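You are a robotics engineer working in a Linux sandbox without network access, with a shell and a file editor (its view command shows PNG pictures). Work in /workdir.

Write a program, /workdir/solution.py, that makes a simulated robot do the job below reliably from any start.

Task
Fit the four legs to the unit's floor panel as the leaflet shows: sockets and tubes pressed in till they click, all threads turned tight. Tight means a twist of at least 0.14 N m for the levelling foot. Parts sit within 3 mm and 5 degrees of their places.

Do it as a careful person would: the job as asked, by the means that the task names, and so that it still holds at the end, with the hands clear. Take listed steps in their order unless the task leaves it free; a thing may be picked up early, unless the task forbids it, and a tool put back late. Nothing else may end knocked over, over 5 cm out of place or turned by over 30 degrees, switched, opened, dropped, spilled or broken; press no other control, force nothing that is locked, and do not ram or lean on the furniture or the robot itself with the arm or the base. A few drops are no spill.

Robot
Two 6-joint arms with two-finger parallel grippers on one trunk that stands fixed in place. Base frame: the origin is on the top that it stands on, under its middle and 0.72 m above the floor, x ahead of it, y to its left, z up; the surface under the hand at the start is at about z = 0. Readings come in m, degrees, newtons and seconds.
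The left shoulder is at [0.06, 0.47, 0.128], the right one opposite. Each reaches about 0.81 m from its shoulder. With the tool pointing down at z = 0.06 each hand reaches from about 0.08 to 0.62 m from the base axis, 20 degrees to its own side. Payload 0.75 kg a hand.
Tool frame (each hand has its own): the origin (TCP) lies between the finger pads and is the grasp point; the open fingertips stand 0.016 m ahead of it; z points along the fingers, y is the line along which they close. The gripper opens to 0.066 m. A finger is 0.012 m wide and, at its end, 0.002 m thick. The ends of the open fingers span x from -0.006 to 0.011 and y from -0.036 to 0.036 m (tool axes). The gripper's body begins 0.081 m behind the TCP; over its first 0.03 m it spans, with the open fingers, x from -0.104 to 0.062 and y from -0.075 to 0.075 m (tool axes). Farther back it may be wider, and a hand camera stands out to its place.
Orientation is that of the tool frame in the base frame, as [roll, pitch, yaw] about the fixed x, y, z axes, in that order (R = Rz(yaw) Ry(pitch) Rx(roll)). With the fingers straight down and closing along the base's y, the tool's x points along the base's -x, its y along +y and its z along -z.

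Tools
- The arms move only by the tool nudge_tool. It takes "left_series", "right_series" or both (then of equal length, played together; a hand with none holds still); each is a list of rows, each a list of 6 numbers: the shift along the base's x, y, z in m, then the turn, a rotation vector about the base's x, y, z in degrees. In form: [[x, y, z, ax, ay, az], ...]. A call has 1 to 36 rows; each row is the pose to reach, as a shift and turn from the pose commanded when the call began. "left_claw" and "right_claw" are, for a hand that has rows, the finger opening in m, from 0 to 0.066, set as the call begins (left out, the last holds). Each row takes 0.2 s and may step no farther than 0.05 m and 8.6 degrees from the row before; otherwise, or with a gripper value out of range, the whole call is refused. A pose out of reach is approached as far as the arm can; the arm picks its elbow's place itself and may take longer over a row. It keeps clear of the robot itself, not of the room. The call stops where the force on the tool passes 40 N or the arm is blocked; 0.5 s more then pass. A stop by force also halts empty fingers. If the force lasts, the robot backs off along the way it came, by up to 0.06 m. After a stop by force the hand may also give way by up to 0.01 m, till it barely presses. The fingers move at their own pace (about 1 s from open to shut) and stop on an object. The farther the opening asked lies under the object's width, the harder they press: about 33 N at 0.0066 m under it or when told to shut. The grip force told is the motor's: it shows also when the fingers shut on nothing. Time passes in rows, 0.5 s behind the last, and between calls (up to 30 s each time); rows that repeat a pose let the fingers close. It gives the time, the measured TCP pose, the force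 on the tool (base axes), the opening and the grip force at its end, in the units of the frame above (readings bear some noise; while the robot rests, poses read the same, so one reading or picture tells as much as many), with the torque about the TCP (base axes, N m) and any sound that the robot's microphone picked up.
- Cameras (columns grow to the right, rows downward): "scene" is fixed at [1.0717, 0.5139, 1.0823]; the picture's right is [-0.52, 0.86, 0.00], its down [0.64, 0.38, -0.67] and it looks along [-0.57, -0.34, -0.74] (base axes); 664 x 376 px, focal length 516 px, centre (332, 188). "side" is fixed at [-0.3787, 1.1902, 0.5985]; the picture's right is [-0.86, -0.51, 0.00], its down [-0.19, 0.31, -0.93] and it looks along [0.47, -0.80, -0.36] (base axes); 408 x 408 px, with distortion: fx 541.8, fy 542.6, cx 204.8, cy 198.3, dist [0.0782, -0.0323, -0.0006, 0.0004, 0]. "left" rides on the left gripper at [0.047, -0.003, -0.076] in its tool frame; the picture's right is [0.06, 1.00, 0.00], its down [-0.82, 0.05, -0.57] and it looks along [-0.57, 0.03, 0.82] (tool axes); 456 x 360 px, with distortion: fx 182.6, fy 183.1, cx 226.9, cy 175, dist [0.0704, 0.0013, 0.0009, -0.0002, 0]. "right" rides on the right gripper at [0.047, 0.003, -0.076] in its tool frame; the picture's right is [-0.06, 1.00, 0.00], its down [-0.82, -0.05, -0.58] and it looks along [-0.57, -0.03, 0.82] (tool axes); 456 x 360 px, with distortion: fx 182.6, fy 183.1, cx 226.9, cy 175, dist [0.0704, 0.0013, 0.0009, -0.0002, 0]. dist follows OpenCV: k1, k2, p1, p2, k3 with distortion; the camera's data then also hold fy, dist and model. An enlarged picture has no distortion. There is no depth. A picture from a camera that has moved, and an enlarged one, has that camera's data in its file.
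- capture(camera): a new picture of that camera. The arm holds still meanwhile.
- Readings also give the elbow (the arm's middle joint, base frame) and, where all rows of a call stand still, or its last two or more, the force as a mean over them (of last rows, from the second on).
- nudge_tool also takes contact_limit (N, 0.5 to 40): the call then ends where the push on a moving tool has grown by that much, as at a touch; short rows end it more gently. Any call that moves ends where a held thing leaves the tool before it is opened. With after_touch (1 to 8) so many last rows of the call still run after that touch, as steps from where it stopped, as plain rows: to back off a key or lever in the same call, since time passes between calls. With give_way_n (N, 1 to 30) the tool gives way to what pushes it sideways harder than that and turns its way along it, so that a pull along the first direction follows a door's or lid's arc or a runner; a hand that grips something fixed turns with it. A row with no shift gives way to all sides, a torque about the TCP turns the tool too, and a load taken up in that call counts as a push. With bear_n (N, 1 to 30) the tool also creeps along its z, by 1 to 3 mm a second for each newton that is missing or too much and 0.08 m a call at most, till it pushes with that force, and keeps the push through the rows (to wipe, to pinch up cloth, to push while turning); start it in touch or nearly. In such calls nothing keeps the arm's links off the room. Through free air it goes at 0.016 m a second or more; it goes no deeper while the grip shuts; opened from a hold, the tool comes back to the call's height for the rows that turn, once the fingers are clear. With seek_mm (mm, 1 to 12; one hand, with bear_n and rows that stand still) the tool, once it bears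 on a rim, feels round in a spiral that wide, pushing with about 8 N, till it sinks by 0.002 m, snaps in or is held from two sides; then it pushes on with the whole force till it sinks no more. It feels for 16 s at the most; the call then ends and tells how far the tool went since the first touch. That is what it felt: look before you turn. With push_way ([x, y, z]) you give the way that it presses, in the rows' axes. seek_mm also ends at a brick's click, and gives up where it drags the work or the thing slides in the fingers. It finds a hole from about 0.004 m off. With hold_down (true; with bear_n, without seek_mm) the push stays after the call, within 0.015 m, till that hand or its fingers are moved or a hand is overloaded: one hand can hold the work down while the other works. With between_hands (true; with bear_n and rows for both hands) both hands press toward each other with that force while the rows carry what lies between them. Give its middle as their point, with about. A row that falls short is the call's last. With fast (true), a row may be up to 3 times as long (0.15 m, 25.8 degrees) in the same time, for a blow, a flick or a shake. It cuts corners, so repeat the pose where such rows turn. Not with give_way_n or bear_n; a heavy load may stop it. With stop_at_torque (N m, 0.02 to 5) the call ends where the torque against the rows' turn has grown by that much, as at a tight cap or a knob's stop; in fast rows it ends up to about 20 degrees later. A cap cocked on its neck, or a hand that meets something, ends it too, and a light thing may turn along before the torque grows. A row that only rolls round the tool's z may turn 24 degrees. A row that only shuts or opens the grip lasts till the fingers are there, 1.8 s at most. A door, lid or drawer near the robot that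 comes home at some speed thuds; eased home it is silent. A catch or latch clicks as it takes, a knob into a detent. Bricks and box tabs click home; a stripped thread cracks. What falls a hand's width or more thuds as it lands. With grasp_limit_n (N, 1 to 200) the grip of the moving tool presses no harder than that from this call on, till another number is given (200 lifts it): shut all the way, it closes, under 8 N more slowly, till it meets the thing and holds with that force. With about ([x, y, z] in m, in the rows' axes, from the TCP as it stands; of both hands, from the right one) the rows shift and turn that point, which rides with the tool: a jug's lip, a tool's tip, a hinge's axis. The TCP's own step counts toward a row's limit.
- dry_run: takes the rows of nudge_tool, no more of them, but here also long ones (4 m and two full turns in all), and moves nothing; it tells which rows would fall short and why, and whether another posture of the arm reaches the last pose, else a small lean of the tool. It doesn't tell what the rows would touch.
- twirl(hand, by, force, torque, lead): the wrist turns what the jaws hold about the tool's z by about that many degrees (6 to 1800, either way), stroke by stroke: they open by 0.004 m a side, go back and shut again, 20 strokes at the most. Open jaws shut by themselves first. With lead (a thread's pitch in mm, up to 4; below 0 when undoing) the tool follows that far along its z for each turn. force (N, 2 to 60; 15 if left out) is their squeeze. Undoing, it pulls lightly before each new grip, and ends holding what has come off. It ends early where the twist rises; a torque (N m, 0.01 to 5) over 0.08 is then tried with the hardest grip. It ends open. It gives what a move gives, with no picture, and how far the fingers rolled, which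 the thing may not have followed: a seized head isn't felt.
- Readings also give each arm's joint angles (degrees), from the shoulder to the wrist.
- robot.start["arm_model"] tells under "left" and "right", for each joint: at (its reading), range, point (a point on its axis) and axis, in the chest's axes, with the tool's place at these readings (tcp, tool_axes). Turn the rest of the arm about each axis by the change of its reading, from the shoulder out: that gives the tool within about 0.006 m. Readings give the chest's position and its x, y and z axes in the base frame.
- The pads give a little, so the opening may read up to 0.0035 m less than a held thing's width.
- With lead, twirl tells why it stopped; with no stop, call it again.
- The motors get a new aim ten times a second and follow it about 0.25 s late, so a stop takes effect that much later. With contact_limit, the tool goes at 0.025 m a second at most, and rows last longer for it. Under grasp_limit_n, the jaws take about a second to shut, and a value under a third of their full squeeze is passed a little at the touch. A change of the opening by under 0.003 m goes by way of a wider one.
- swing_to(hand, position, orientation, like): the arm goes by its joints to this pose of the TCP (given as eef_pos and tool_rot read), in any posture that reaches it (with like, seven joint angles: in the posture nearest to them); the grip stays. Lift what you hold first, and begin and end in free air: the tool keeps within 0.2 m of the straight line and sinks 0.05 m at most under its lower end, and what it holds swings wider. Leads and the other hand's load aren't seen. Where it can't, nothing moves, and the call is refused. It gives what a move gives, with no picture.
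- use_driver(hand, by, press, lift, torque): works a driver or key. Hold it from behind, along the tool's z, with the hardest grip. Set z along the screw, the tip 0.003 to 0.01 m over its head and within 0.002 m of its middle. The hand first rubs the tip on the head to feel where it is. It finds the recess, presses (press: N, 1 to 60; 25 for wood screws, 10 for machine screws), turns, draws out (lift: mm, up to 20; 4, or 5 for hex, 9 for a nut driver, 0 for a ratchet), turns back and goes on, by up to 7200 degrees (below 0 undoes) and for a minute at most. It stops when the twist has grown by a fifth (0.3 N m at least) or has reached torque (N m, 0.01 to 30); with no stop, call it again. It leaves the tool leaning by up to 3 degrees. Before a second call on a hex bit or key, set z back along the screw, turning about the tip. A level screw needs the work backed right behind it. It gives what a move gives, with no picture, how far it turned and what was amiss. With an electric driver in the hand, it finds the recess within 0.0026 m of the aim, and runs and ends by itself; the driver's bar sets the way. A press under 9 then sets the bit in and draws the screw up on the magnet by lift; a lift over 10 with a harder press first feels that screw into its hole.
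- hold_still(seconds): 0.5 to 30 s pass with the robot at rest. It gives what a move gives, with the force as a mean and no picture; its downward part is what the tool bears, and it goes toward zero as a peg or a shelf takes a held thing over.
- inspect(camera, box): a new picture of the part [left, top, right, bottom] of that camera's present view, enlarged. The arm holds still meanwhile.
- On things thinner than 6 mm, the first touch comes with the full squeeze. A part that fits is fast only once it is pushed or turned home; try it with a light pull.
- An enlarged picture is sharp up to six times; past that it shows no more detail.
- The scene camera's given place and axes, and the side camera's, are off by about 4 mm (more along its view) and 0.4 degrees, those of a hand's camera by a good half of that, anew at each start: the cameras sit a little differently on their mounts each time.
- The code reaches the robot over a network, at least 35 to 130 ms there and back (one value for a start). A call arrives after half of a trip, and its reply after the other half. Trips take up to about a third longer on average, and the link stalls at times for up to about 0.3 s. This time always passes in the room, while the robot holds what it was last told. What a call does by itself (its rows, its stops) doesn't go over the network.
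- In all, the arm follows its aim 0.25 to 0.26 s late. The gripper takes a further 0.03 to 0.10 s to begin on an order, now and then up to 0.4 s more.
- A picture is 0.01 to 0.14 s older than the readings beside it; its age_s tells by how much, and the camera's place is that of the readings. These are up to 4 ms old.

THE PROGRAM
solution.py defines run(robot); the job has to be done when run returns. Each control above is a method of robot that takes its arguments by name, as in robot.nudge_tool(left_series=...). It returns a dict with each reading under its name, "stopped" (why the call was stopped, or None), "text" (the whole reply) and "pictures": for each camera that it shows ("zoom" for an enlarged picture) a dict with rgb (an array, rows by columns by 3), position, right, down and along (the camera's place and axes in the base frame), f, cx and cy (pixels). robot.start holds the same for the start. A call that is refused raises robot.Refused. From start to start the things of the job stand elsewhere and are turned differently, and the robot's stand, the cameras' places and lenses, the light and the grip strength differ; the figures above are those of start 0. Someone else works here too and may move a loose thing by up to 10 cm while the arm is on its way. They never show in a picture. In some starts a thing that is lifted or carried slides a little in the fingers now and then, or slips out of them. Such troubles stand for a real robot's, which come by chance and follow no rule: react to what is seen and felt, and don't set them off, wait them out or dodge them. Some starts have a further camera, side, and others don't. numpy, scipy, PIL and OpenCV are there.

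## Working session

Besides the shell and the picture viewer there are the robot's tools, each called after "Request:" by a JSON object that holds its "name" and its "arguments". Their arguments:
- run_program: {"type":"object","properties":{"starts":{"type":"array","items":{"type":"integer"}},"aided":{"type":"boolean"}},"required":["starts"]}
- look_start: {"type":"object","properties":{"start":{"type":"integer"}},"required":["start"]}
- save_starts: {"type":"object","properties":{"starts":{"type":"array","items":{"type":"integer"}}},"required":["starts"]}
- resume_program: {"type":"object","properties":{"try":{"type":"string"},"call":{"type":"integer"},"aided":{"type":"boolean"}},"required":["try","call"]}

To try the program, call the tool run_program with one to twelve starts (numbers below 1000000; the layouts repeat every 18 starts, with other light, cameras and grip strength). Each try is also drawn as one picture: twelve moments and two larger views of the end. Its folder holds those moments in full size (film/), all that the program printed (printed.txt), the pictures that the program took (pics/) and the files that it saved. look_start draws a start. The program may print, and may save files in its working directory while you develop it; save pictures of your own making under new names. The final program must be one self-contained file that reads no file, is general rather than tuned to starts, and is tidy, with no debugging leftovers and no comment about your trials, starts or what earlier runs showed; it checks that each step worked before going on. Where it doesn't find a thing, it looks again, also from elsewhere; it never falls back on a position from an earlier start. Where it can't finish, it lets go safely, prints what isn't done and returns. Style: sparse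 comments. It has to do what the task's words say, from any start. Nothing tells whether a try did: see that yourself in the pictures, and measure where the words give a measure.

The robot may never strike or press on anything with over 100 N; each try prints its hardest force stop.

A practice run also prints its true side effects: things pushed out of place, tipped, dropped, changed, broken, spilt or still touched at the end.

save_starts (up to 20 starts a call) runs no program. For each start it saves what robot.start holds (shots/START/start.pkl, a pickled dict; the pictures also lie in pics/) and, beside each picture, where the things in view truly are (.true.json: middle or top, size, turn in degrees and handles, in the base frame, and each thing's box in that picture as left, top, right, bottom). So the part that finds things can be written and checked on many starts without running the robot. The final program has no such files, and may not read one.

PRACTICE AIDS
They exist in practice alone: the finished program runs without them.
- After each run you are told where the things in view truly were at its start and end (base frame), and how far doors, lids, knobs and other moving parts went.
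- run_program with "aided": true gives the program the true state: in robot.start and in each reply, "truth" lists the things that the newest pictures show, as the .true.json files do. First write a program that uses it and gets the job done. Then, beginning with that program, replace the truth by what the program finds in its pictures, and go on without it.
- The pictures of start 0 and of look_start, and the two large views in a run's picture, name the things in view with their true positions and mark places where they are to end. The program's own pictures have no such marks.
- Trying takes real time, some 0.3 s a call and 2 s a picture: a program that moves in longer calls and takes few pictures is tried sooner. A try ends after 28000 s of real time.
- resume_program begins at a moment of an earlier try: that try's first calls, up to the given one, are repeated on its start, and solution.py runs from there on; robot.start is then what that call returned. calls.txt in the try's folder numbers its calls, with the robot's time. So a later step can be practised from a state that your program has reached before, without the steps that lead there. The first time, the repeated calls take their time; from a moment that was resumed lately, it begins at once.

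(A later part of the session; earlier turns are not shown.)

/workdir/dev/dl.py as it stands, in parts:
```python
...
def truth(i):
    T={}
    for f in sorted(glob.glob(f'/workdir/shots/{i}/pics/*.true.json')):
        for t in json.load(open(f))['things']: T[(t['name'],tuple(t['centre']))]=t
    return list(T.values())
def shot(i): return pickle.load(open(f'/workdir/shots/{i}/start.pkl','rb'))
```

```bash
cd /workdir; cat src/c_vision.py
```

```text
# Pictures

def camera_pose(picture):
    U, _, V = np.linalg.svd(np.c_[picture["right"], picture["down"], picture["along"]])
    return pose(picture["position"], U @ V)


def sample(image, uv):
    flat = np.nan_to_num(uv.reshape(-1, 2) - 0.5, nan=-9.0).astype("f4")
    grid = np.resize(flat, (len(flat) // 1024 + 1, 1024, 2))
    values = cv2.remap(image, grid, None, cv2.INTER_LINEAR)
    return values.reshape(-1, *image.shape[2:])[:len(flat)].reshape(*uv.shape[:-1], *image.shape[2:])


class View:
    """A picture and the pose it was taken from. In each of its layers one colour of part stands out."""

    def __init__(self, picture, T):
        self.T = T
        self.focal = np.array([picture["f"], picture.get("fy", picture["f"])])
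        self.centre = np.array([picture["cx"], picture["cy"]])
        self.dist = picture.get("dist", np.zeros(5))
        self.rgb = rgb = picture["rgb"].astype("f4")
        self.size = np.array(rgb.shape[1::-1])
        grey = rgb.mean(2)
        self.layers = np.dstack([grey, rgb[..., 2] - 1.25 * rgb[..., 0], -0.5 * (grey + rgb.max(2))])
        self.covered = np.zeros(grey.shape, "u1")

    def project(self, points):
        c = (points - self.T[:3, 3]) @ self.T[:3, :3]
        xy = c[..., :2] / np.where(c[..., 2:] > 0.004, c[..., 2:], np.nan)
        r2 = np.minimum((xy ** 2).sum(-1, keepdims=True), 4.0)
        k1, k2, p1, p2, k3 = self.dist
        p = np.array([p2, p1])
        return self.centre + self.focal * (xy * (1 + r2 * (k1 + r2 * (k2 + r2 * k3)) + 2 * (xy @ p)[..., None]) + r2 * p)

    def slopes(self, points, origin):
        """How the points' pixels change as their body shifts, and turns about origin: n x 2 x 6."""
        uv = self.project(points)
        G = np.stack([self.project(points + 1e-5 * e) - uv for e in np.eye(3)], -1) / 1e-5
        return np.concatenate([G, np.cross((points - origin)[:, None], G)], -1)

    def shows(self, uv, border=3):
        return ((uv > border) & (uv < self.size - border)).all(-1) & (sample(self.covered, uv) == 0)

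    def mask(self, pieces, grow=0):
        image = np.zeros_like(self.covered)
        for piece in pieces:
            uv = self.project(piece)
            if np.isfinite(uv).all():
                hull = cv2.convexHull(np.clip(16 * (uv - 0.5), -3e5, 3e5).astype("i4"))
                cv2.fillConvexPoly(image, hull, 255, shift=4)
        return cv2.dilate(image, np.ones((2 * grow + 1,) * 2, "u1"))


NO_EDGES = np.zeros((0, 6))


def outline(view, pieces, layer):
    """Edges along a silhouette: rows of a point, the way in the picture in which the layer falls, and the layer."""
    pixels = [view.project(piece) for piece in pieces]
    everything = np.vstack(pixels)
    if not np.isfinite(everything).all():
        return NO_EDGES
    step = max(1.5, min(np.ptp(everything, axis=0).max(), 500) / 60)
    rows = []
    for piece, uv in zip(pieces, pixels):
        ring = cv2.convexHull(uv.astype("f4"), returnPoints=False).ravel()
        ring = np.r_[ring, ring[0]]
        sides = np.diff(uv[ring], axis=0)
        lengths = norm(sides, axis=1) + 1e-9
        ends = np.cumsum(lengths)
        along = np.arange(step / 2, ends[-1], step)
        i = np.searchsorted(ends, along)
        back = ((ends[i] - along) / lengths[i])[:, None]
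        points = piece[ring[i]] * back + piece[ring[i + 1]] * (1 - back)
        rows.append(np.c_[points, sides[i, ::-1] * [1, -1] / lengths[i, None], np.full(len(i), layer)])
    rows = np.vstack(rows)
    return rows[sample(view.mask(pieces), view.project(rows[:, :3]) + 2 * rows[:, 3:5]) < 64]


def flat_edges(view, T, points, falling):
    """Edges in a level face of the body at T that is brighter than what lies in the falling direction."""
    points = apply(T, points)
    side = view.project(points + 1e-4 * np.cross(UP, falling) @ T[:3, :3].T) - view.project(points)
    side *= np.sign((view.T[:3, 3] - points) @ T[:3, 2])[:, None]
    rows = np.c_[points, side[:, ::-1] * [-1, 1] / norm(side, axis=1)[:, None], np.full(len(points), WHITE)]
    return rows[np.isfinite(rows).all(1)]


def hole_edges(view, T, middle, radius, count):
    circle = lathe((1 / MM, 0), sides=count)
    return flat_edges(view, T, middle + radius * circle, -circle)


def part_edges(view, kind, T):
    edges = outline(view, pieces_at(kind, T), COLOUR[kind])
    radius, z = MM * np.array(BORE[kind])
    eye = apply(inv(T), view.T[:3, 3]) - UP * z
    if len(edges) and eye[2] * (1 if z else -1) > 0.5 * norm(eye):
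        edges = np.vstack([edges, hole_edges(view, T, UP * z, radius, len(edges) // 3 + 1)])
    return edges


def panel_edges(view, T, open_corners):
    """The holes, and those borders of the top that have no white face under them."""
    eye = apply(inv(T), view.T[:3, 3])
    edges = [hole_edges(view, T, np.r_[CORNERS[corner] + hole, PANEL_TOP], HOLE_RADIUS, 12)
             for corner in open_corners for hole in HOLES]
    for axis in (0, 1):
        along = np.arange(0.004 - PANEL_HALF[1 - axis], PANEL_HALF[1 - axis] - 0.003, 0.004)[:, None]
        for way in np.eye(3)[axis] * [[1], [-1]]:
            if axis == 0 or eye @ way < PANEL_HALF[axis]:
                edges.append(flat_edges(view, T, way * PANEL_HALF[axis] + along * np.eye(3)[1 - axis] + UP * PANEL_TOP, way))
    return np.vstack(edges)


def unit_edges(view, T, fitted):
    """The panel with the parts that are fitted at each corner."""
    edges = panel_edges(view, T, [corner for corner in range(4) if not fitted[corner]])
    for level, kind in enumerate(KINDS):
        for corner in np.flatnonzero(np.array(fitted) > level):
            pieces = pieces_at(kind, seat(T, corner, kind))[SHOWING[kind]]
            edges = edges[sample(view.mask(pieces, 2), view.project(edges[:, :3])) == 0]
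            edges = np.vstack([edges, outline(view, pieces, COLOUR[kind])])
    return edges


def visible(view, edges):
    return edges[view.shows(view.project(edges[:, :3]))]


def directions(view, layer, blur):
    """Which way a layer falls at each pixel, as vectors that are near unit length at clear edges."""
    smooth = cv2.GaussianBlur(view.layers[..., layer], (0, 0), blur)
    fall = np.dstack([cv2.Sobel(smooth, -1, 1, 0), cv2.Sobel(smooth, -1, 0, 1)]) * (-2.5 * blur / 8)
    faint = 4 + 0.12 * cv2.GaussianBlur(view.layers[..., WHITE], (0, 0), blur)
    return (fall / np.hypot(norm(fall, axis=2), faint)[..., None] * (view.covered == 0)[..., None]).astype("f4")


def search(view, edges, T, cov, draws=1200):
    """Coarse alignment: the shift and turn, drawn from cov, that best lays the edges on the picture's."""
    rng = np.random.default_rng(0)
    uv = view.project(edges[:, :3])
    edges = edges[((uv > -30) & (uv < view.size + 30)).all(1)]
    edges = edges[rng.permutation(len(edges))[:250]]
    if len(edges) < 10:
        return np.zeros(6)
    root = np.linalg.cholesky(cov)
    uv, A = view.project(edges[:, :3]), view.slopes(edges[:, :3], T[:3, 3]) @ root
    stiffness, modes = np.linalg.eigh(np.einsum("nij,nik->jk", A, A) / len(A))
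    reach = np.sqrt(stiffness[-1])
    if reach < 1.0:
        return np.zeros(6)
    X = np.vstack([np.zeros(6), 1.3 * rng.normal(size=(draws, 6))])
    for blur in np.clip(reach / 5, 1.2, 6) * np.array([1, 1, 0.8, 0.6, 0.45, 0.35]):
        shifted = uv + np.einsum("nij,kj->kni", A, X)
        score = -0.004 * len(edges) * (X ** 2).sum(1)
        for layer in np.unique(edges[:, 5]).astype(int):
            own = edges[:, 5] == layer
            match = (sample(directions(view, layer, max(blur, 1.0)), shifted[:, own]) * edges[own, 3:5]).sum(-1)
            score += (np.maximum(match, 0) ** 3).sum(1)
        best = X[np.argsort(-score)[:12]]
        steps = rng.normal(size=(300, 6)) * np.minimum(0.5, blur / np.sqrt(np.abs(stiffness) + 1e-9)) @ modes.T
        X = np.vstack([best, np.repeat(best, 25, 0) + steps * rng.uniform(0.3, 1.2, (300, 1))])
    return root @ best[0]


def edge_offsets(view, edges, span):
    """How far out from each edge point the picture's edge lies, and a weight for how clear it is."""
    s = np.arange(-span - 1, span + 1.1, 0.5)
    line = view.project(edges[:, :3])[:, None] + s[:, None] * edges[:, None, 3:5]
    across = edges[:, None, [4, 3]] * [1, -1]
    values = sum(sample(view.layers, line + k * across) for k in (-0.8, 0, 0.8)) / 3
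    n = np.arange(len(edges))
    profile = values[n, :, edges[:, 5].astype(int)]
    fall = (profile[:, :-4] + profile[:, 1:-3] - profile[:, 3:-1] - profile[:, 4:]) / 2
    fall *= view.shows(line[:, 2:-2], 2.5)
    s = s[2:-2]
    peak = (fall * np.exp(-0.5 * (s / span) ** 2)).argmax(1)
    k = np.clip(peak, 1, len(s) - 2)
    a, b, c = fall[n, k - 1], fall[n, k], fall[n, k + 1]
    offset = s[k] + 0.5 * np.clip(0.5 * (a - c) / np.minimum(a - 2 * b + c, -1e-6), -1, 1)
    clear = b / (3 + 0.05 * values[n, k + 2, WHITE])
    return offset, np.clip((clear - 1) / 2, 0, 1) * (peak == k)


class Fit:
    """The pose near T (covariance cov) at which edges_at(pose) lie on the picture's edges."""

    def __init__(self, view, edges_at, T, cov):
        self.shift, self.cov, self.found, self.support = search(view, edges_at(T), T, cov), cov, 0, 0.0
        prior = inv(cov)
        scale = max(1.0, view.focal[0] / norm(view.T[:3, 3] - T[:3, 3]) / 2500)
        for span in (5, 3, 2, 2):
            self.T = moved(T, self.shift)
            edges = visible(view, edges_at(self.T))
            self.shown = len(edges)
            if self.shown < 10:
                self.found, self.support = 0, 0.0
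                return
            offset, clear = edge_offsets(view, edges, round(span * scale))
            A = np.einsum("ni,nij->nj", edges[:, 3:5], view.slopes(edges[:, :3], self.T[:3, 3]))
            trust = min(1.0, 60 / (clear.sum() + 1)) / (0.35 * scale) ** 2
            step = np.zeros(6)
            for width in np.geomspace(span * 0.6, 0.5, 6) * scale:
                weight = trust * clear / (1 + ((offset - A @ step) / width) ** 2) ** 1.5
                self.cov = inv(A.T @ (A * weight[:, None]) + prior)
                step = self.cov @ (A.T @ (weight * offset) - prior @ self.shift)
            self.shift = between(T, moved(self.T, step))
        self.T = moved(T, self.shift)
        self.edges, self.matched = edges, (clear > 0.1) & (np.abs(offset - A @ step) < scale)
        self.found, self.support = int(self.matched.sum()), float(self.matched.mean())



def flat(points):
    return points[..., 0] + 1j * points[..., 1]


def grid(step, x=(-0.02, 0.7), y=(-0.72, 0.72)):
    return np.arange(*x, step)[:, None] + 1j * np.arange(*y, step)


class Plan(View):
    """A view redrawn as if the camera looked straight down, to scan the table in. Places are complex numbers."""

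    def __init__(self, view, cell, blur):
        ground = grid(cell, (-0.2, 0.9), (-0.9, 0.9))
        uv = view.project(np.dstack([ground.real, ground.imag, 0 * ground.real]))
        self.cell, self.first, self.eye, self.height = cell, ground[0, 0], flat(view.T[:3, 3]), view.T[2, 3]
        centre = (self.eye - self.first) / cell
        picture = {"rgb": sample(view.rgb, uv), "f": self.height / cell, "cx": centre.imag + 0.5, "cy": centre.real + 0.5}
        super().__init__(picture, pose(view.T[:3, 3], [[0, 1, 0], [1, 0, 0], [0, 0, -1]]))
        self.covered = cv2.dilate(np.pad(~view.shows(uv)[1:-1, 1:-1], 1, constant_values=True).astype("u1"), None)
        self.falls = np.array([flat(directions(self, layer, blur)[..., ::-1]) for layer in range(3)])

    def cells(self, places, z):
        at = (self.eye - self.first + (places - self.eye) * (self.height / (self.height - z))) / self.cell + 0.5 + 0.5j
        return np.clip(at.real, 0, self.size[1] - 1).astype(int), np.clip(at.imag, 0, self.size[0] - 1).astype(int)

    def scan(self, edges, places, turns):
        """Of edges that are turned and set at each place: what share matches, and what share is in view."""
        i, j = self.cells(places[:, None] + turns[:, None] * flat(edges), edges[:, 2])
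        match = (self.falls[edges[:, 5].astype(int), i, j] * np.conj(turns[:, None] * flat(edges[:, [4, 3]]))).real
        return (np.maximum(match, 0) ** 4).mean(1), (self.covered[i, j] == 0).mean(1)


def panel_guesses(view, count):
    plan = Plan(view, 0.005, 1.6)
    along = np.linspace(-0.95, 0.95, 12)
    edges = np.array([[*(PANEL_HALF * (way + s * np.abs(way[::-1]))), PANEL_TOP, *way[::-1], WHITE]
                      for way in np.vstack([np.eye(2), -np.eye(2)]) for s in along])
    places, yaws = grid(0.012, (0.08, 0.6), (-0.5, 0.5)).ravel(), np.arange(0, 180, 4) * DEG
    scans = [plan.scan(edges, places, np.full(len(places), np.exp(1j * yaw))) for yaw in yaws]
    score = np.array([match - 0.3 * shown for match, shown in scans])
    for _ in range(count):
        k, n = np.unravel_index(score.argmax(), score.shape)
        yield score[k, n], np.array([places[n].real, places[n].imag, yaws[k]])
        score[np.ix_(np.abs(wrap(yaws - yaws[k], np.pi)) < 0.3, np.abs(places - places[n]) < 0.05)] = -1
```

```bash
cd /workdir; cat src/d_arm.py src/e_world.py
```

```text
# What is known of the arms' and cameras' errors and of the panel's place

ELBOW_OFFSET, UPPER_ARM, FOREARM, WRIST_TO_TCP = 0.05955, 0.3, 0.3, 0.2
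WRIST_REACH = 0.597
STIFFNESS = np.array([60, 240, 230, 25, 80, 10])
HANDS = ("left", "right")


class Belief:
    """A Kalman filter over named groups of unknowns."""

    def __init__(self):
        self.x, self.P, self.slots, self.prior = np.zeros(0), np.zeros((0, 0)), {}, {}

    def add(self, name, deviations):
        n, self.prior[name] = len(self.x), np.diag(np.square(deviations))
        self.slots[name] = slot = slice(n, n + len(deviations))
        self.x, self.P = np.pad(self.x, (0, len(deviations))), np.pad(self.P, (0, len(deviations)))
        self.P[slot, slot] = self.prior[name]

    def __getitem__(self, name):
        return self.x[self.slots[name]]

    def deviations(self, name):
        return np.sqrt(self.P.diagonal()[self.slots[name]])

    def fade(self, name, keep):
        slot = self.slots[name]
        self.x[slot] *= keep
        self.P[slot] *= keep
        self.P[:, slot] *= keep
        self.P[slot, slot] += (1 - keep ** 2) * self.prior[name]

    def loosen(self, name, deviations):
        slot = self.slots[name]
        self.P[slot, slot] += np.diag(np.square(deviations))

    def slopes(self, function):
        """How the pose that function gives depends on the unknowns."""
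        T, H = function(), np.zeros((6, len(self.x)))
        for i in range(len(self.x)):
            self.x[i] += 1e-4
            H[:, i] = between(T, function()) / 1e-4
            self.x[i] -= 1e-4
        return H

    def update(self, H, before, fit):
        gain = self.P @ H.T @ inv(before)
        self.x += gain @ fit.shift
        self.P -= gain @ (before - fit.cov) @ gain.T
        self.P = (self.P + self.P.T) / 2


# Arms

class Blocked(Exception):
    """A move that should have been free was stopped or fell short."""


class Arm:
    """One arm. Poses are true ones; its joints' errors, sag and friction are allowed for here."""

    def __init__(self, robot, hand, belief):
        self.robot, self.hand, self.belief = robot, hand, belief
        start = robot.start
        self.shoulder = np.add(start["chest position"], start["arm_model"][hand]["point"][1])
        self.q = None
        self.read(start)
        self.mount = inv(self.forward(self.q)) @ camera_pose(start["pictures"][hand])
        self.command = None
        self.lag, self.push = np.zeros(6), np.zeros(3)
        self.band = np.array([0.31, 0.56, 0.55, 0.21, 0.17, 0.36]) * DEG
        belief.add((hand, "joints"), np.array([1, 1, 1, 2, 2, 3]) * DEG)
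        belief.add((hand, "flex"), [0.02, 0.02, 0.02, 0.003, 0.003, 0.003])
        belief.add((hand, "base"), np.sqrt(spread(2.5, 2, 0.15, 0.1).diagonal()))
        belief.add((hand, "local"), np.sqrt(spread(0.6, 0.6, 0.12, 0.12).diagonal()))
        belief.add((hand, "camera"), np.sqrt(spread(2.5, 2.5, 0.3, 0.3).diagonal()))

    def forward(self, q):
        base = rz(q[0])
        elbow = base @ ry(q[1] + q[2])
        R = elbow @ rz(q[3]) @ ry(q[4]) @ rz(q[5])
        wrist = self.shoulder + base @ ry(q[1]) @ [ELBOW_OFFSET, 0, UPPER_ARM] + FOREARM * elbow[:, 2]
        return pose(wrist + WRIST_TO_TCP * R[:, 2], R)

    def wrist(self, T):
        return T[:3, 3] - WRIST_TO_TCP * T[:3, 2] - self.shoulder

    def inverse(self, T):
        w = self.wrist(T)
        upper, slant = np.hypot(ELBOW_OFFSET, UPPER_ARM), np.arctan2(ELBOW_OFFSET, UPPER_ARM)
        bend = np.arccos(np.clip((w @ w - upper ** 2 - FOREARM ** 2) / (2 * upper * FOREARM), -1, 1))
        lift = np.arctan2(norm(w[:2]), w[2]) - np.arctan2(FOREARM * np.sin(bend), upper + FOREARM * np.cos(bend))
        swing = np.arctan2(w[1], w[0])
        R = (rz(swing) @ ry(lift + bend)).T @ T[:3, :3]
        return np.array([swing, lift - slant, bend + slant, np.arctan2(R[1, 2], R[0, 2]),
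                         np.arccos(np.clip(R[2, 2], -1, 1)), np.arctan2(R[2, 1], -R[2, 0])])

    @staticmethod
    def levers(q):
        return ELBOW_OFFSET * np.cos(q[1]) + UPPER_ARM * np.sin(q[1]), FOREARM * np.sin(q[1] + q[2])

    def true_pose(self, q):
        joints, flex, base, local = (self.belief[self.hand, name] for name in ("joints", "flex", "base", "local"))
        upper, fore = self.levers(q)
        give = [flex[3] * q[0], flex[0] * upper + flex[1] * fore, flex[2] * fore, 0, flex[4] * (q[4] - 1.5), flex[5] * q[5]]
        return moved(moved(pose(), base) @ self.forward(q + joints + give), local)

    def joints_for(self, T):
        q = self.inverse(T)
        for _ in range(4):
            q = self.inverse(moved(self.forward(q), between(self.true_pose(q), T)))
        return q

    @property
    def T(self):
        return self.true_pose(self.q)

    def camera(self):
        return self.T @ moved(self.mount, self.belief[self.hand, "camera"])

    def sag(self, q):
        upper, fore = self.levers(q)
        return np.array([0, 3.3 * upper + 2.25 * fore, 1.52 * fore, 0, 0.1, 0]) * DEG

    def read(self, reply):
        roll, pitch, yaw = np.radians(reply[self.hand + "_tool_rot"])
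        T = pose(reply[self.hand + "_eef_pos"], rz(yaw) @ ry(pitch) @ rx(roll))
        if self.q is not None:
            way = between(self.forward(self.q), T)
            self.belief.fade((self.hand, "local"), np.exp(-norm(way[:3]) / 0.2 - norm(way[3:])))
        self.q = self.inverse(T)
        self.gap = reply[self.hand + "_finger_gap"]
        self.force = np.array(reply[self.hand + "_wrist_force"])
        self.torque = np.array(reply[self.hand + "_ft_torque"])
        self.reply = reply

    def within_reach(self, T):
        """T, leaning toward the shoulder as far as the arm's length asks."""
        out = T[:3, 3] - self.shoulder
        axis = np.cross(out, UP) / norm(out[:2])
        for _ in range(90):
            if norm(self.wrist(T)) <= WRIST_REACH:
                break
            T = moved(T, np.r_[0, 0, 0, 0.5 * DEG * axis])
        return T

    def polar(self, T):
        out = T[:3, 3] - self.shoulder
        swing = np.arctan2(out[1], out[0])
        R = rz(-swing) @ T[:3, :3]
        lean = turn_onto(-UP, R[:, 2])
        return np.r_[swing, norm(out[:2]), T[2, 3], yaw_of(lean.T @ R @ DOWNWARD), turn_vector(lean)[:2]]

    def from_polar(self, swing, radius, z, roll=0.0, lean_x=0.0, lean_y=0.0):
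        position = self.shoulder * [1, 1, 0] + rz(swing) @ [radius, 0, z]
        return pose(position, rz(swing) @ turn([lean_x, lean_y, 0]) @ rz(roll) @ DOWNWARD)

    def path(self, targets, speed):
        """Poses 0.2 s apart through the targets, round the shoulder, easing in and out."""
        knots = np.array([self.polar(T) for T in [self.T, *targets]])
        d = np.diff(knots, axis=0)
        length = np.sqrt((d[:, 0] * np.maximum(knots[1:, 1], knots[:-1, 1])) ** 2 + d[:, 1] ** 2 + d[:, 2] ** 2)
        angle = np.abs(d[:, 0] + d[:, 3]) + norm(d[:, 4:], axis=1)
        at = np.r_[0, np.cumsum(np.maximum(length / (0.2 * speed), angle / (7 * DEG)) + 1e-6)]
        rows = int(np.ceil(at[-1] + 1.6))
        pace = np.minimum(1, np.minimum(0.5 + 0.5 * np.arange(rows), 0.25 + 0.4 * np.arange(rows)[::-1]))
        times = np.cumsum(pace) / pace.sum() * at[-1]
        return [self.within_reach(self.from_polar(*(np.interp(t, at, k) for k in knots.T))) for t in times]

    def anchor(self):
        """Command the pose where the arm is, so that the command is known again."""
        T = self.forward(self.q - self.sag(self.q) + self.lag)
        angles = np.arctan2(T[2, 1], T[2, 2]), -np.arcsin(T[2, 0]), yaw_of(T)
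        self.read(self.robot.swing_to(hand=self.hand, position=T[:3, 3].tolist(), orientation=np.degrees(angles).tolist(),
                                      like=self.reply[self.hand + "_joint angles"]))
        self.command = T

    def send(self, commands, claw=None, **options):
        """Play commanded poses; says whether all of them were played."""
        steps, last = [], self.command
        for T in commands:
            way = between(last, T)
            n = int(max(norm(way[:3]) / 0.048, norm(way[3:]) / (8.4 * DEG))) + 1
            steps += [moved(last, way * (i + 1) / n) for i in range(n)]
            last = T
        if claw is not None:
            options[self.hand + "_claw"] = claw
        while steps:
            rows = np.array([between(self.command, T) for T in steps[:36]]) / [1, 1, 1, DEG, DEG, DEG]
            rows = rows[np.cumsum(norm(rows[:, 3:], axis=1) > 160) == 0]
            self.read(self.robot.nudge_tool(**{self.hand + "_series": rows.tolist()}, **options))
            self.command, steps = steps[len(rows) - 1], steps[len(rows):]
            if self.reply["stopped"] or "out of reach" in self.reply["text"]:
                return False
        return True

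    def commands_for(self, poses):
        Q = np.array([self.q] + [self.joints_for(T) for T in poses])
        commands = []
        for i in range(1, len(Q)):
            lead = np.clip((Q[i] - Q[max(0, i - 3)]) / (0.08 * DEG), -1, 1)
            commands.append(Q[i] - self.sag(Q[i]) + self.lag + self.band * lead)
        return commands, Q[-1], lead

    def move(self, *targets, speed=0.2, claw=None):
        if self.command is None:
            self.anchor()
        self.push = np.zeros(3)
        commands, goal, lead = self.commands_for(self.path(targets, speed))
        if not self.send([self.forward(q) for q in commands], claw):
            self.command = None
            raise Blocked(self.reply["stopped"] or "out of reach")
        short = np.clip(goal - self.q, -0.4 * DEG, 0.4 * DEG) * (np.abs(lead) == 1)
        self.lag += 0.25 * short
        self.band += 0.1 * short * lead

    def bear(self, target, force, rows=8, **options):
        """Go straight to the target while the push on what is met there grows to the given force."""
        start, way = self.T, between(self.T, target)
        shares = np.r_[np.arange(1, rows + 1) / rows, 1, 1]
        poses = [moved(start, way * share) for share in shares]
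        ahead = self.joints_for(moved(target, np.r_[0.001 * force / norm(force), 0, 0, 0])) - self.q
        commands = []
        for T, share in zip(poses, shares):
            q = self.joints_for(T)
            levers = np.array([self.forward(q + 1e-4 * e)[:3, 3] - self.forward(q)[:3, 3] for e in np.eye(6)]) / 1e-4
            wind_up = levers @ (self.push + share * (force - self.push)) / STIFFNESS
            commands.append(self.forward(q - self.sag(q) + self.lag + self.band * np.clip(ahead / (0.08 * DEG), -1, 1) + wind_up))
        self.push = force
        return self.send(commands, **options)

    def roll(self, angle, step, claw=None, wait=0, **options):
        """Turn the last joint alone, after some rows of waiting for the fingers."""
        n = int(abs(angle) / step) + 1
        axis = self.command[:3, 2]
        rows = [[0, 0, 0, *(axis * angle / DEG * max(0, i) / n)] for i in range(1 - wait, n + 1)]
        if claw is not None:
            options[self.hand + "_claw"] = claw
        self.read(self.robot.nudge_tool(**{self.hand + "_series": rows}, **options))
        self.command = self.command @ pose(R=rz(angle))
        return not self.reply["stopped"]

    def grip(self, claw, **options):
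        self.send([self.command], claw, **options)


# The work place

class World:
    def __init__(self, robot):
        self.robot, self.belief = robot, Belief()
        self.arms = {hand: Arm(robot, hand, self.belief) for hand in HANDS}
        self.lenses = robot.start["pictures"]
        self.fixed = [name for name in self.lenses if name not in HANDS]
        for name in self.fixed:
            self.belief.add(name, np.sqrt(spread(6, 6, 0.5, 0.5).diagonal()))
        self.belief.add("panel", [0.015, 0.015, 3 * DEG])
        self.fitted = [0] * 4

    @property
    def panel(self):
        x, y, yaw = self.belief["panel"]
        return pose([x, y, 0], rz(yaw))

    def camera(self, name):
        return self.arms[name].camera() if name in HANDS else moved(camera_pose(self.lenses[name]), self.belief[name])

    def view_of(self, name, picture):
        view = View(picture, self.camera(name))
        view.name = name
        if name in HANDS:
            arm = self.arms[name]
            margin = 0.008 + 25 * self.belief.deviations((name, "camera"))[:3].max()
            view.covered = view.mask(finger_pieces(arm.T, arm.gap), round(view.focal[0] * margin))
        return view

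    def look(self, name, points=None):
        """A new picture, enlarged to the given points."""
        if points is not None:
            lens = View(self.lenses[name], self.camera(name))
            uv = lens.project(points)
            low, high = np.clip(uv.min(0), 0, lens.size), np.clip(uv.max(0), 0, lens.size)
            part = max(((high - low) / lens.size).max(), 1 / 6)
            if np.isfinite(uv).all() and part < 0.8:
                half = part * lens.size / 2
                middle = np.clip((low + high) / 2, half, lens.size - half)
                box = np.r_[middle - half, middle + half].round().astype(int).tolist()
                return self.view_of(name, self.robot.inspect(camera=name, box=box)["pictures"]["zoom"])
        return self.view_of(name, self.robot.capture(camera=name)["pictures"][name])

    def sight_panel(self, view):
        """Correct the belief by where the view shows the panel, if it does."""
        view.T = self.camera(view.name)
        H = self.belief.slopes(lambda: view.T @ inv(self.camera(view.name)) @ self.panel)
        cov = H @ self.belief.P @ H.T
        cov += spread_in(view.T, [0.3] * 3, [0.06 if view.name in HANDS else 0.01] * 3, self.panel)
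        fit = Fit(view, lambda T: unit_edges(view, T, self.fitted), self.panel, cov)
        fit.surprise = np.sqrt(fit.shift @ inv(cov) @ fit.shift)
        fit.good = fit.found > 70 and fit.support > (0.65 if view.name in HANDS else 0.45) and fit.surprise < 5
        if fit.good:
            self.belief.update(H, cov, fit)
            view.T = self.panel @ inv(fit.T) @ view.T
        return fit

    def spot_panel(self, views):
        """Search the views for the panel, wherever it lies; says whether they show it beyond doubt."""
        belief, yaw = self.belief, yaw_of(self.panel)
        before, trials = (belief.x, belief.P), []
        guesses = sorted((guess for view in views for guess in panel_guesses(view, 3)), key=lambda guess: -guess[0])
        for _, (x, y, angle) in guesses[:6]:
            belief.x, belief.P = before[0].copy(), before[1].copy()
            belief.fade("panel", 0)
            belief["panel"][:] = x, y, yaw + wrap(angle - yaw, np.pi)
            fits = [self.sight_panel(view) for view in views]
            fits = [fit if fit.good else self.sight_panel(view) for fit, view in zip(fits, views)]
            seen = np.vstack([NO_EDGES[:, :3]] + [apply(inv(fit.T), fit.edges[fit.matched, :3]) for fit in fits if fit.good])
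            corners = sum((norm(seen[:, :2] - corner, axis=1) < 0.038).sum() > 25 for corner in CORNERS)
            trials.append((len(seen) * (corners >= 2), belief.x, belief.P))
            if corners == 4:
                break
        evidence, belief.x, belief.P = max([(0, *before)] + trials, key=lambda trial: trial[0])
        return evidence > 0
```

```bash
cd /workdir; cat dev/logwrap.py dev/lib.py dev/dl.py; echo ------; cat dev/e4.py; echo ------; cat dev/e5.py; echo -----; cat dev/e6.py; cat mont.py
```

```text
import pickle as _pk, time as _tm
class Logged:
    def __init__(s, robot):
        s._r=robot; s.start=robot.start; s.Refused=robot.Refused; s.log=[]; s.n=0
        s.log.append(('start',{},s._strip(robot.start)))
    def _strip(s,r):
        d={k:v for k,v in r.items() if k!='pictures'}
        d['pictures']={c:{a:b for a,b in p.items() if a!='rgb'} for c,p in r.get('pictures',{}).items()}
        return d
    def __getattr__(s,name):
        f=getattr(s._r,name)
        def g(**kw):
            t=_tm.time()
            s.n+=1
            try:
                r=f(**kw)
            except s.Refused as e:
                s.log.append((name,kw,{'refused':str(e),'pictures':{}}))
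                raise
            d=s._strip(r); d['wall']=_tm.time()-t
            for p in r.get('pictures',{}).values(): p['n']=s.n
            s.log.append((name,kw,d))
            return r
        return g
    def save(s):
        _pk.dump(s.log,open('log.pkl','wb'))

def checkpoint(W,tag):
    r=W.robot
    for o in (W,*W.arms.values()): o.robot=None
    _pk.dump(dict(W={k:v for k,v in W.__dict__.items() if k not in('arms','belief')},belief=W.belief.__dict__,arms={h:{k:v for k,v in a.__dict__.items() if k!='belief'} for h,a in W.arms.items()}),open('ck_%d.pkl'%r.n,'wb'))
    for o in (W,*W.arms.values()): o.robot=r
    print('CHECKPOINT',tag,r.n)
def restore(robot,path):
    d=_pk.load(open(path,'rb')); W=World.__new__(World); W.__dict__.update(d['W']); W.belief=Belief(); W.belief.__dict__.update(d['belief']); W.arms={}
    for h,v in d['arms'].items():
        a=W.arms[h]=Arm.__new__(Arm); a.__dict__.update(v); a.belief=W.belief; a.robot=robot
    W.robot=robot
    return W
np.set_printoptions(precision=2,suppress=True,linewidth=170)
U=np.array([1e3]*3+[180/np.pi]*3)
def extra(r): return [l for l in r['text'].split('\n') if not l.startswith(('time','left_','right_','chest','stops so')) and 'joints allow' not in l]
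import glob
from dl import *
exec(''.join(open(f).read() for f in sorted(glob.glob('/workdir/src/*.py'))))
class Fake:
    Refused=RuntimeError
    def __init__(s,start): s.start=start
def draw(view,fit=None,k=2,edges=None,gamma=.75):
    im=cv2.resize((255*(view.rgb/255)**gamma).astype('u1'),None,fx=k,fy=k,interpolation=cv2.INTER_CUBIC)
    cs,_=cv2.findContours(cv2.resize(view.covered,None,fx=k,fy=k),cv2.RETR_LIST,cv2.CHAIN_APPROX_NONE); cv2.drawContours(im,cs,-1,(255,0,255),1)
    def dots(uv,m):
        for a,o in zip(uv,m):
            if np.isfinite(a).all() and abs(a).max()<3000: cv2.circle(im,tuple(int(v) for v in a*k),1,(0,255,0) if o else (255,0,0),-1)
    if fit is not None and hasattr(fit,'uv'): dots(fit.uv,fit.matched)
    if edges is not None: dots(view.project(edges[:,:3]),np.ones(len(edges)))
    return im
_init=Fit.__init__
def _fi(s,view,*a,**k):
    _init(s,view,*a,**k)
    if hasattr(s,'edges'): s.uv=view.project(s.edges[:,:3])
Fit.__init__=_fi
U=np.array([1e3]*3+[180/np.pi]*3)
import pickle, glob, json, os, numpy as np, cv2, sys
from PIL import Image
from scipy.spatial.transform import Rotation as Rot
sys.path.insert(0,'/workdir')
from mont import mont
np.set_printoptions(precision=3,suppress=True,linewidth=170)
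class Lazy(dict):
    def __missing__(s,k):
        if k=='rgb': return np.array(Image.open(s['file']).convert('RGB'))
        raise KeyError(k)
def rundir(n):
    return sorted(glob.glob('/workdir/runs/%03d_*'%n))[0] if isinstance(n,int) else n
def load(n):
    d=rundir(n)
    L=pickle.load(open(d+'/log.pkl','rb'))
    fs=sorted([f for f in glob.glob(d+'/pics/*.png') if not os.path.basename(f).startswith('000_')],key=lambda f:int(os.path.basename(f).split('_')[0]))
    need=sum(len(r['pictures']) for _,_,r in L[1:])
    if need!=len(fs): print('warning: pictures',need,len(fs))
    fs=fs[max(0,len(fs)-need):]
    i=0
    for j,(name,kw,r) in enumerate(L):
        for c in r['pictures']:
            p=r['pictures'][c]=Lazy(r['pictures'][c])
            if j==0: p['file']=d+'/pics/000_%s.png'%c
            elif i<len(fs): p['file']=fs[i]; i+=1
    return L
def proj(p,X):
    d=np.asarray(X)-p['position']
    z=d@p['along']; x=(d@p['right'])/z; y=(d@p['down'])/z
    if 'dist' in p:
        k1,k2,p1,p2,k3=p['dist']; r2=x*x+y*y; s=1+k1*r2+k2*r2*r2
        x,y=x*s+2*p1*x*y+p2*(r2+2*x*x),y*s+p1*(r2+2*y*y)+2*p2*x*y
    return np.stack([p['cx']+p['f']*x,p['cy']+p.get('fy',p['f'])*y],-1)
def truth(i):
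    T={}
    for f in sorted(glob.glob(f'/workdir/shots/{i}/pics/*.true.json')):
        for t in json.load(open(f))['things']: T[(t['name'],tuple(t['centre']))]=t
    return list(T.values())
def shot(i): return pickle.load(open(f'/workdir/shots/{i}/start.pkl','rb'))
------
def main(robot):
    TR=robot.start['truth']; pan=TR[0]
    W=World(robot); W.belief['panel'][:]=[*pan['centre'][:2],pan['yaw']*DEG]
    P0=W.panel
    for c,p in robot.start['pictures'].items(): W.sight_panel(W.view_of(c,p))
    a=W.arms['left']; b=W.arms['right']
    b.move(b.from_polar(0,.25,.25))
    down=lambda p,yaw:pose(p,rz(yaw*DEG)@DOWNWARD)
    for p,yaw in(([.17,.05,.17],-10),([.35,.18,.18],-110),([.25,.12,.12],-60)):
        a.move(down(p,yaw)); f=W.sight_panel(W.look('left')); print('cal',f.found,f.surprise)
    box=lambda T,r:T[:3,3]+r*np.array([[x,y,z] for x in(-1,1) for y in(-1,1) for z in(-1,1)])
    a.move(raised(a.T,.06))
    for kind,t in zip(('socket','tube','foot'),TR[1:4]):
        Tp=W.panel@inv(P0)@pose([*t['centre'][:2],0],rz(t['yaw']*DEG))
        sw=a.polar(Tp)[0]/DEG
        yaw=sw+wrap(t['yaw']-sw,90) if kind=='socket' else sw
        a.move(raised(a.T,.19-a.T[2,3]),down(Tp[:3,3]+[0,0,.19],yaw),down(Tp[:3,3]+[0,0,HEIGHT[kind]+.03],yaw),claw=.066)
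        v=W.look('left',box(raised(Tp,HEIGHT[kind]/2),.04))
        f=Fit(v,lambda T:part_edges(v,kind,T),Tp,spread(4,1,.2,3)); print(robot.n,kind,'table fit',f.shift*U,f.found,f.support)
        Tp=f.T
        G=down(Tp[:3,3]+[0,0,GRIP_HEIGHT[kind]],yaw)@pose([-.002,0,0])
        a.move(raised(G,.02),G,speed=.08); print('at grasp',between(G,a.T)*U)
        a.grip(0); print('closed',a.gap,a.reply['left_finger_force'],between(G,a.T)*U,extra(a.reply),a.reply['time'])
        held=inv(a.T)@Tp
        corner=min(range(4),key=lambda i:norm(apply(W.panel,np.r_[CORNERS[i],0])-a.shoulder))
        k=min(range(4),key=lambda k:abs(a.polar(seat(W.panel,corner,kind)@pose(R=rz(k*np.pi/2))@inv(held))[3]))
        goal=lambda:seat(W.panel,corner,kind)@pose(R=rz(k*np.pi/2))
        depth={'socket':.010,'tube':.024,'foot':.02}[kind]
        H=raised(goal()@inv(held),depth+.012)@pose([-.04,0,0])
        a.move(raised(a.T,.19-a.T[2,3]),raised(H,.19-H[2,3]),H)
        v=W.look('left'); fm=v.covered.copy()
        T=a.T@held
        f=Fit(v,lambda T:part_edges(v,kind,T),T,spread_in(a.T@pose([0,0,.008]),[2.5,.5,2.5],[1.5,5,3],T)); print(robot.n,kind,'held fit',f.shift*U,f.found,f.support,np.sqrt(f.cov.diagonal())*U)
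        v.covered=fm|v.mask(pieces_at(kind,f.T),3)
        f=W.sight_panel(v); print(robot.n,'panel',f.found,f.support,f.surprise,f.shift*U)
        v=W.look('left',np.vstack([box(pose(p),.004) for p in np.vstack(pieces_at(kind,T))[::7]]))
        f=Fit(v,lambda T:part_edges(v,kind,T),T,spread_in(a.T@pose([0,0,.008]),[2.5,.5,2.5],[1.5,5,3],T)); print(robot.n,kind,'held fit',f.shift*U,f.found,f.support,np.sqrt(f.cov.diagonal())*U)
        held=inv(a.T)@f.T; print('   held',held[:3,3]*1e3,held[:3,2]*57.3)
        H=raised(goal()@inv(held),depth+.003); a.move(raised(H,.007),speed=.1); print('   err',between(raised(H,.007),a.T)*U,a.force); a.move(H,speed=.06); print('   err',between(H,a.T)*U,a.force)
        W.look('left'); checkpoint(W,kind)
        steps={'socket':[(.008,3),(.006,6),(.004,10),(.002,14),(0,18),(0,21),(0,24),(0,27),(0,30),(0,33)],'tube':[(.02,2),(.015,3),(.01,4),(.007,6),(.004,10),(.002,14),(0,18),(0,21),(0,24),(0,27),(0,30),(0,33)],'foot':[(.017,2),(.014,3),(.012,4)]}[kind]
        for h,F in steps:
            ok=a.bear(raised(goal()@inv(held),h),-UP*F,rows=3)
            print(robot.n,'push',h,F,between(goal(),a.T@held)*U,a.force,a.torque,a.gap,a.reply['stopped'],extra(a.reply))
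            if not ok or 'heard' in a.reply['text']: break
        W.look('left'); W.look('side',box(raised(goal(),.04),.06)); checkpoint(W,kind+' pressed')
        if not ok: return
        if kind=='foot':
            for i in range(4):
                r=robot.twirl(hand='left',by=900,torque=0.2,lead=3); a.read(r); print(robot.n,r['time'],extra(r),between(goal(),a.T@held)*U,a.gap)
                r2=robot.capture(camera='left'); print([t for t in r2['truth'] if norm(np.array(t['centre'][:2])-goal()[:2,3])<.05][-1:])
                if 'stopped' in r['text']: break
            a.anchor()
        elif not ok: a.anchor()
        else: a.bear(a.T,-UP*.1,rows=3); print('relaxed',between(goal(),a.T@held)*U,a.force)
        a.grip(.066); a.move(raised(a.T,.08)); W.fitted[corner]+=1
        r=robot.capture(camera='left'); print([t for t in r['truth'] if norm(np.array(t['centre'][:2])-goal()[:2,3])<.05][-1:])
        W.look('side',box(raised(goal(),.02),.05))
def run(robot):
    robot=Logged(robot)
    try: main(robot)
    finally: robot.save()
------
def main(robot):
    W=restore(robot,'/workdir/runs/007_start17/ck_63.pkl'); robot.n=63
    a=W.arms['left']; corner=2
    goal=lambda:seat(W.panel,corner,'foot')
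    def show(tag,pic=False):
        print(robot.n,tag,a.reply['time'],(a.T[:3,3]-goal()[:3,3])*1e3,a.T[:2,2]/DEG,'q5 %.1f cmd-q %.2f'%(a.q[5]/DEG,wrap(a.inverse(a.command)[5]-a.q[5])/DEG),a.force,a.torque,a.gap,a.reply['left_finger_force'],extra(a.reply))
        if pic:
            r=robot.capture(camera='left'); print('    ',[(t['centre'],t['yaw'],t['tilt']) for t in r['truth'] if norm(np.array(t['centre'][:2])-goal()[:2,3])<.05])
    a.bear(raised(a.T,-.0095),-UP*1,rows=5); show('set')
    a.grip(.066); show('open',1)
    z=a.T[2,3]
    sw,rad=a.polar(goal())[:2]
    a.move(a.from_polar(sw,rad,z+.004,150*DEG)); show('round')
    a.move(a.from_polar(sw,rad,z,150*DEG),speed=.03); show('centre'); print([l for l in a.reply['text'].split('\n') if 'joints allow' in l])
    for k in range(8):
        a.grip(0,grasp_limit_n=12); show('shut')
        q=a.q[5]
        ok=a.roll(300*DEG,15*DEG,stop_at_torque=.15); show('turn',1)
        if not ok: break
        a.roll(-300*DEG,23*DEG,claw=.066,wait=3); show('back')
        z-=.0025
        a.move(a.from_polar(sw,rad,z,150*DEG),speed=.03); show('centre')
        checkpoint(W,'stroke')
    checkpoint(W,'stopped')
    a.read(robot.hold_still(seconds=1)); show('still')
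    a.grip(0); show('zero row')
    a.roll(0,1*DEG,wait=4); show('zero rows')
def run(robot):
    robot=Logged(robot)
    try: main(robot)
    finally: robot.save()
-----
def main(robot):
    W=restore(robot,'/workdir/runs/008_start17/ck_91.pkl'); robot.n=94
    a=W.arms['left']; corner=2; a.read(robot.start)
    a.command=a.forward(a.q-a.sag(a.q)+a.lag); print(a.lag/DEG,a.band/DEG)
    goal=lambda:seat(W.panel,corner,'foot')
    def show(tag,pic=False):
        print(robot.n,tag,a.reply['time'],(a.T[:3,3]-goal()[:3,3])*1e3,a.T[:2,2]/DEG,'q5 %.1f cmd-q %.2f'%(a.q[5]/DEG,wrap(a.inverse(a.command)[5]-a.q[5])/DEG),a.force,a.torque,a.gap,a.reply['left_finger_force'],extra(a.reply))
        if pic:
            r=robot.capture(camera='left'); print('    ',[(t['centre'],t['yaw'],t['tilt']) for t in r['truth'] if norm(np.array(t['centre'][:2])-goal()[:2,3])<.05])
    a.grip(0,grasp_limit_n=200); show('grip')
    for F in(8,14,20,24):
        a.bear(a.T,-UP*F,rows=2); show('press %d'%F,F>15)
    a.bear(a.T,-UP*2,rows=2); show('ease')
    for k in range(10):
        a.roll((.5 if k<6 else 1.5)*DEG,DEG); show('wind',k%3==2)
    a.roll(15*DEG,DEG); show('wind',1)
    a.grip(.066); show('open',1)
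    try:
        a.read(robot.nudge_tool(left_series=[[0,0,.0005*i,*(a.command[:3,2]*-20*i)] for i in(1,2,3)])); show('roll+shift')
    except robot.Refused as e: print('refused',e)
    a.command=None
    a.move(raised(a.T,.05))
    T=a.T; rng=np.random.default_rng(0)
    for k in range(12):
        G=moved(T,np.r_[rng.normal(size=3)*(.01 if k%3==0 else .0015),0,0,0]); T0=a.T
        cs,q,lead=a.commands_for(a.path([G],.1)); cs+=[cs[-1]]*2+[q-a.sag(q)+a.lag]
        a.send([a.forward(c) for c in cs]); e=between(G,a.T)*U; eq=(a.q-q)/DEG*lead
        a.read(robot.hold_still(seconds=6)); print(between(T0,G)[:3]*1e3,'err',e[:3],'later',between(G,a.T)[:3]*1e3,eq,(a.q-q)/DEG)
        T=G
def run(robot):
    robot=Logged(robot)
    try: main(robot)
    finally: robot.save()
import sys
from PIL import Image
def mont(out,files,cols=2,scale=1.0):
    ims=[Image.open(f).convert('RGB') if isinstance(f,str) else Image.fromarray(f) for f in files]
    ims=[i.resize((int(i.width*scale),int(i.height*scale)),Image.LANCZOS) if scale!=1 else i for i in ims]
    W=max(i.width for i in ims);H=max(i.height for i in ims)
    im=Image.new('RGB',(W*cols,H*((len(ims)+cols-1)//cols)))
    for j,p in enumerate(ims): im.paste(p,((j%cols)*W,(j//cols)*H))
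    im.save(out)
if __name__=='__main__':
    mont(sys.argv[1],sys.argv[4:],int(sys.argv[2]),float(sys.argv[3]))
```

View /workdir/start0/pics/000_scene.png

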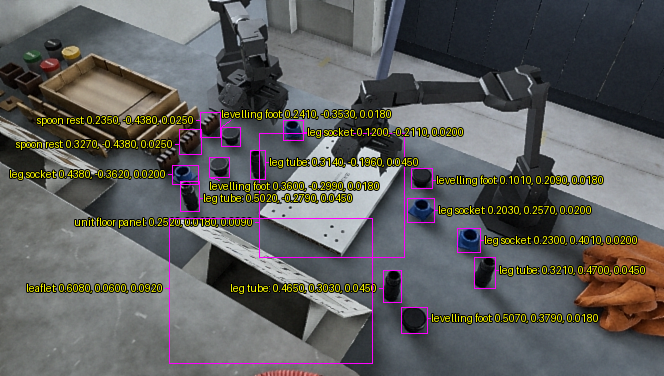

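```bash
cd /workdir; cat dev/lay.py; ls pics | head -50; cd dev; python3 -c "
from dl import *
for t in truth(0): print(t)
s=shot(0); print(s.keys()); print(s['text'])
print(s['arm_model']['left'])
"
```

```text
from lib import *
S=np.array([[.06,.47],[.06,-.47]])
ims=[]
for i in range(18):
    T=truth(i); pan=[t for t in T if 'panel' in t['name']][0]; P=pose([*pan['centre'][:2],0],rz(pan['yaw']*DEG))
    r=lambda p:'%.2f/%.2f'%tuple(norm(S-p[:2],axis=1))
    print(i,'corners',' '.join(r(seat(P,c,'socket')[:3,3]) for c in range(4)),' | '.join(k[0]+' '+' '.join(r(np.array(t['centre'])) for t in T if k in t['name']) for k in KINDS).replace('0.','.'))
    im=np.full((330,500,3),255,'u1'); px=lambda p:(int(250-p[1]*370),int(300-p[0]*370))
    for s in S:
        cv2.circle(im,px(s),int(.565*370),(200,200,200),1); cv2.circle(im,px(s),int(.06*370),(0,0,0),1)
    for t in T:
        c=np.array(t['centre']); R=rz(t['yaw']*DEG)
        col={'leg socket':(0,80,255),'leg tube':(0,0,0),'levelling foot':(0,160,0),'leaflet':(255,0,0)}.get(t['name'],(150,100,0))
        cv2.polylines(im,[np.array([px(c+R@[*(s*t['size'][:2]/2),0]) for s in SQUARE])],True,col,2 if 'le' in t['name'] else 1)
    for c in range(4): cv2.circle(im,px(seat(P,c,'socket')[:3,3]),4,(0,0,0),-1)
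    cv2.putText(im,str(i),(5,20),0,.7,(0,0,0),2); cv2.rectangle(im,(0,0),(499,329),(0,0,0)); ims.append(im)
ims+=[ims[0]*0]*2
Image.fromarray(np.vstack([np.hstack(ims[k:k+4]) for k in range(0,20,4)])).save('/tmp/f.png')
{'name': 'unit floor panel', 'centre': [0.252, 0.018, 0.009], 'size': [0.364, 0.25, 0.018], 'yaw': 1.0, 'tilt': 0, 'foot_top_z': [0.0, 0.018], 'box': [143, 196, 307, 260]}
{'name': 'leg socket', 'centre': [0.203, 0.257, 0.02], 'size': [0.052, 0.052, 0.04], 'yaw': -99.0, 'tilt': 0, 'foot_top_z': [0.0, 0.04], 'box': [179, 259, 211, 262]}
{'name': 'leg tube', 'centre': [0.465, 0.303, 0.045], 'size': [0.039, 0.039, 0.09], 'yaw': 153.0, 'tilt': 0, 'foot_top_z': [0.0, 0.09], 'box': [83, 211, 100, 250]}
{'name': 'levelling foot', 'centre': [0.507, 0.379, 0.018], 'size': [0.055, 0.055, 0.036], 'yaw': -89.0, 'tilt': 0, 'foot_top_z': [0.0, 0.036], 'box': [43, 237, 69, 260]}
{'name': 'leg socket', 'centre': [0.438, -0.362, 0.02], 'size': [0.052, 0.052, 0.04], 'yaw': 176.0, 'tilt': 0, 'foot_top_z': [0.0, 0.04], 'box': [221, 160, 238, 175]}
{'name': 'leg tube', 'centre': [0.502, -0.279, 0.045], 'size': [0.039, 0.039, 0.09], 'yaw': -42.0, 'tilt': 0, 'foot_top_z': [0.0, 0.09]}
{'name': 'levelling foot', 'centre': [0.36, -0.299, 0.018], 'size': [0.055, 0.055, 0.036], 'yaw': 87.0, 'tilt': 0, 'foot_top_z': [0.0, 0.036], 'box': [235, 170, 253, 184]}
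{'name': 'leg socket', 'centre': [0.23, 0.401, 0.02], 'size': [0.052, 0.052, 0.04], 'yaw': 13.0, 'tilt': 0, 'foot_top_z': [0.0, 0.04], 'box': [130, 269, 162, 297]}
{'name': 'leg tube', 'centre': [0.321, 0.47, 0.045], 'size': [0.039, 0.039, 0.09], 'yaw': 108.0, 'tilt': 0, 'foot_top_z': [0.0, 0.09], 'box': [79, 253, 100, 298]}
{'name': 'levelling foot', 'centre': [0.101, 0.209, 0.018], 'size': [0.055, 0.055, 0.036], 'yaw': 120.0, 'tilt': 0, 'foot_top_z': [0.0, 0.036], 'box': [232, 249, 257, 273]}
{'name': 'leg socket', 'centre': [0.12, -0.211, 0.02], 'size': [0.052, 0.052, 0.04], 'yaw': -134.0, 'tilt': 0, 'foot_top_z': [0.0, 0.04], 'box': [292, 191, 314, 209]}
{'name': 'leg tube', 'centre': [0.314, -0.196, 0.045], 'size': [0.039, 0.039, 0.09], 'yaw': -166.0, 'tilt': 0, 'foot_top_z': [0.0, 0.09], 'box': [236, 166, 248, 197]}
{'name': 'levelling foot', 'centre': [0.241, -0.353, 0.018], 'size': [0.055, 0.055, 0.036], 'yaw': -88.0, 'tilt': 0, 'foot_top_z': [0.0, 0.036], 'box': [276, 171, 294, 187]}
{'name': 'leaflet', 'centre': [0.608, 0.06, 0.092], 'size': [0.45, 0.172, 0.184], 'yaw': -91.0, 'tilt': 0, 'foot_top_z': [0.0, 0.184], 'box': [31, 124, 179, 239]}
{'name': 'spoon rest', 'centre': [0.327, -0.438, 0.025], 'size': [0.059, 0.02, 0.05], 'yaw': 0.0, 'tilt': 0, 'foot_top_z': [0.0, 0.05], 'box': [262, 157, 281, 175]}
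{'name': 'spoon rest', 'centre': [0.235, -0.438, 0.025], 'size': [0.059, 0.02, 0.05], 'yaw': 0.0, 'tilt': 0, 'foot_top_z': [0.0, 0.05], 'box': [287, 161, 306, 180]}
dict_keys(['stopped', 'text', 'time', 'left_eef_pos', 'left_tool_rot', 'left_wrist_force', 'left_ft_torque', 'left_finger_gap', 'left_finger_force', 'left_joint angles', 'left_elbow', 'right_eef_pos', 'right_tool_rot', 'right_wrist_force', 'right_ft_torque', 'right_finger_gap', 'right_finger_force', 'right_joint angles', 'right_elbow', 'chest position', 'chest axes', 'pictures', 'arm_model'])
time: 0.0
left_eef_pos: [0.3203, 0.1495, 0.2334]
left_tool_rot: [179.0, -0.8, 179.9]
left_wrist_force: [0.4, -0.5, -0.2]
left_ft_torque: [-0.05, -0.02, -0.02]
left_finger_gap: 0.066
left_finger_force: 0.2
left_joint angles: [50.9, 11.5, 0.0, 74.0, 0.0, 95.7, 50.7]
left_elbow: [0.1339, 0.378, 0.4099]
right_eef_pos: [0.3196, -0.1487, 0.2498]
right_tool_rot: [-179.2, -0.8, -179.6]
right_wrist_force: [0.2, 0.1, -0.5]
right_ft_torque: [-0.01, -0.01, 0.01]
right_finger_gap: 0.066
right_finger_force: 0.0
right_joint angles: [51.0, 11.8, 0.0, 70.6, 0.1, 98.8, 50.6]
right_elbow: [0.1349, -0.3771, 0.4101]
chest position: [0.0002, -0.0001, 0.1281]
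chest axes: [[1.0, 0.0004, 0.0], [-0.0004, 1.0, 0.0], [0.0, 0.0, 1.0]]
{'at': [50.91, 11.53, 0.0, 74.05, 0.05, 95.7, 50.71], 'range': [[-175.0, 175.0], [-104.0, 70.0], [0.0, 0.0], [2.0, 178.0], [-175.0, 175.0], [-105.0, 126.0], [-175.0, 175.0]], 'point': [[0.06, 0.47, -0.048], [0.06, 0.47, 0.0], [0.06, 0.47, 0.0], [0.1346, 0.3782, 0.2821], [0.2603, 0.2234, 0.2975], [0.3232, 0.146, 0.3052], [0.3217, 0.1478, 0.2005]], 'axis': [[0.0, 0.0, -1.0], [0.7761, 0.6306, 0.0], [0.0, 0.0, 0.0], [0.7761, 0.6306, 0.0], [-0.6287, 0.7738, -0.0771], [0.7762, 0.6305, -0.0008], [0.0147, -0.0168, 0.9998]], 'slides': [False, False, False, False, False, False, False], 'tcp': [0.3204, 0.1494, 0.1055], 'tool_axes': [[-0.9999, 0.0026, 0.0139], [0.0029, 0.9999, 0.0168], [-0.0139, 0.0168, -0.9998]]}
```

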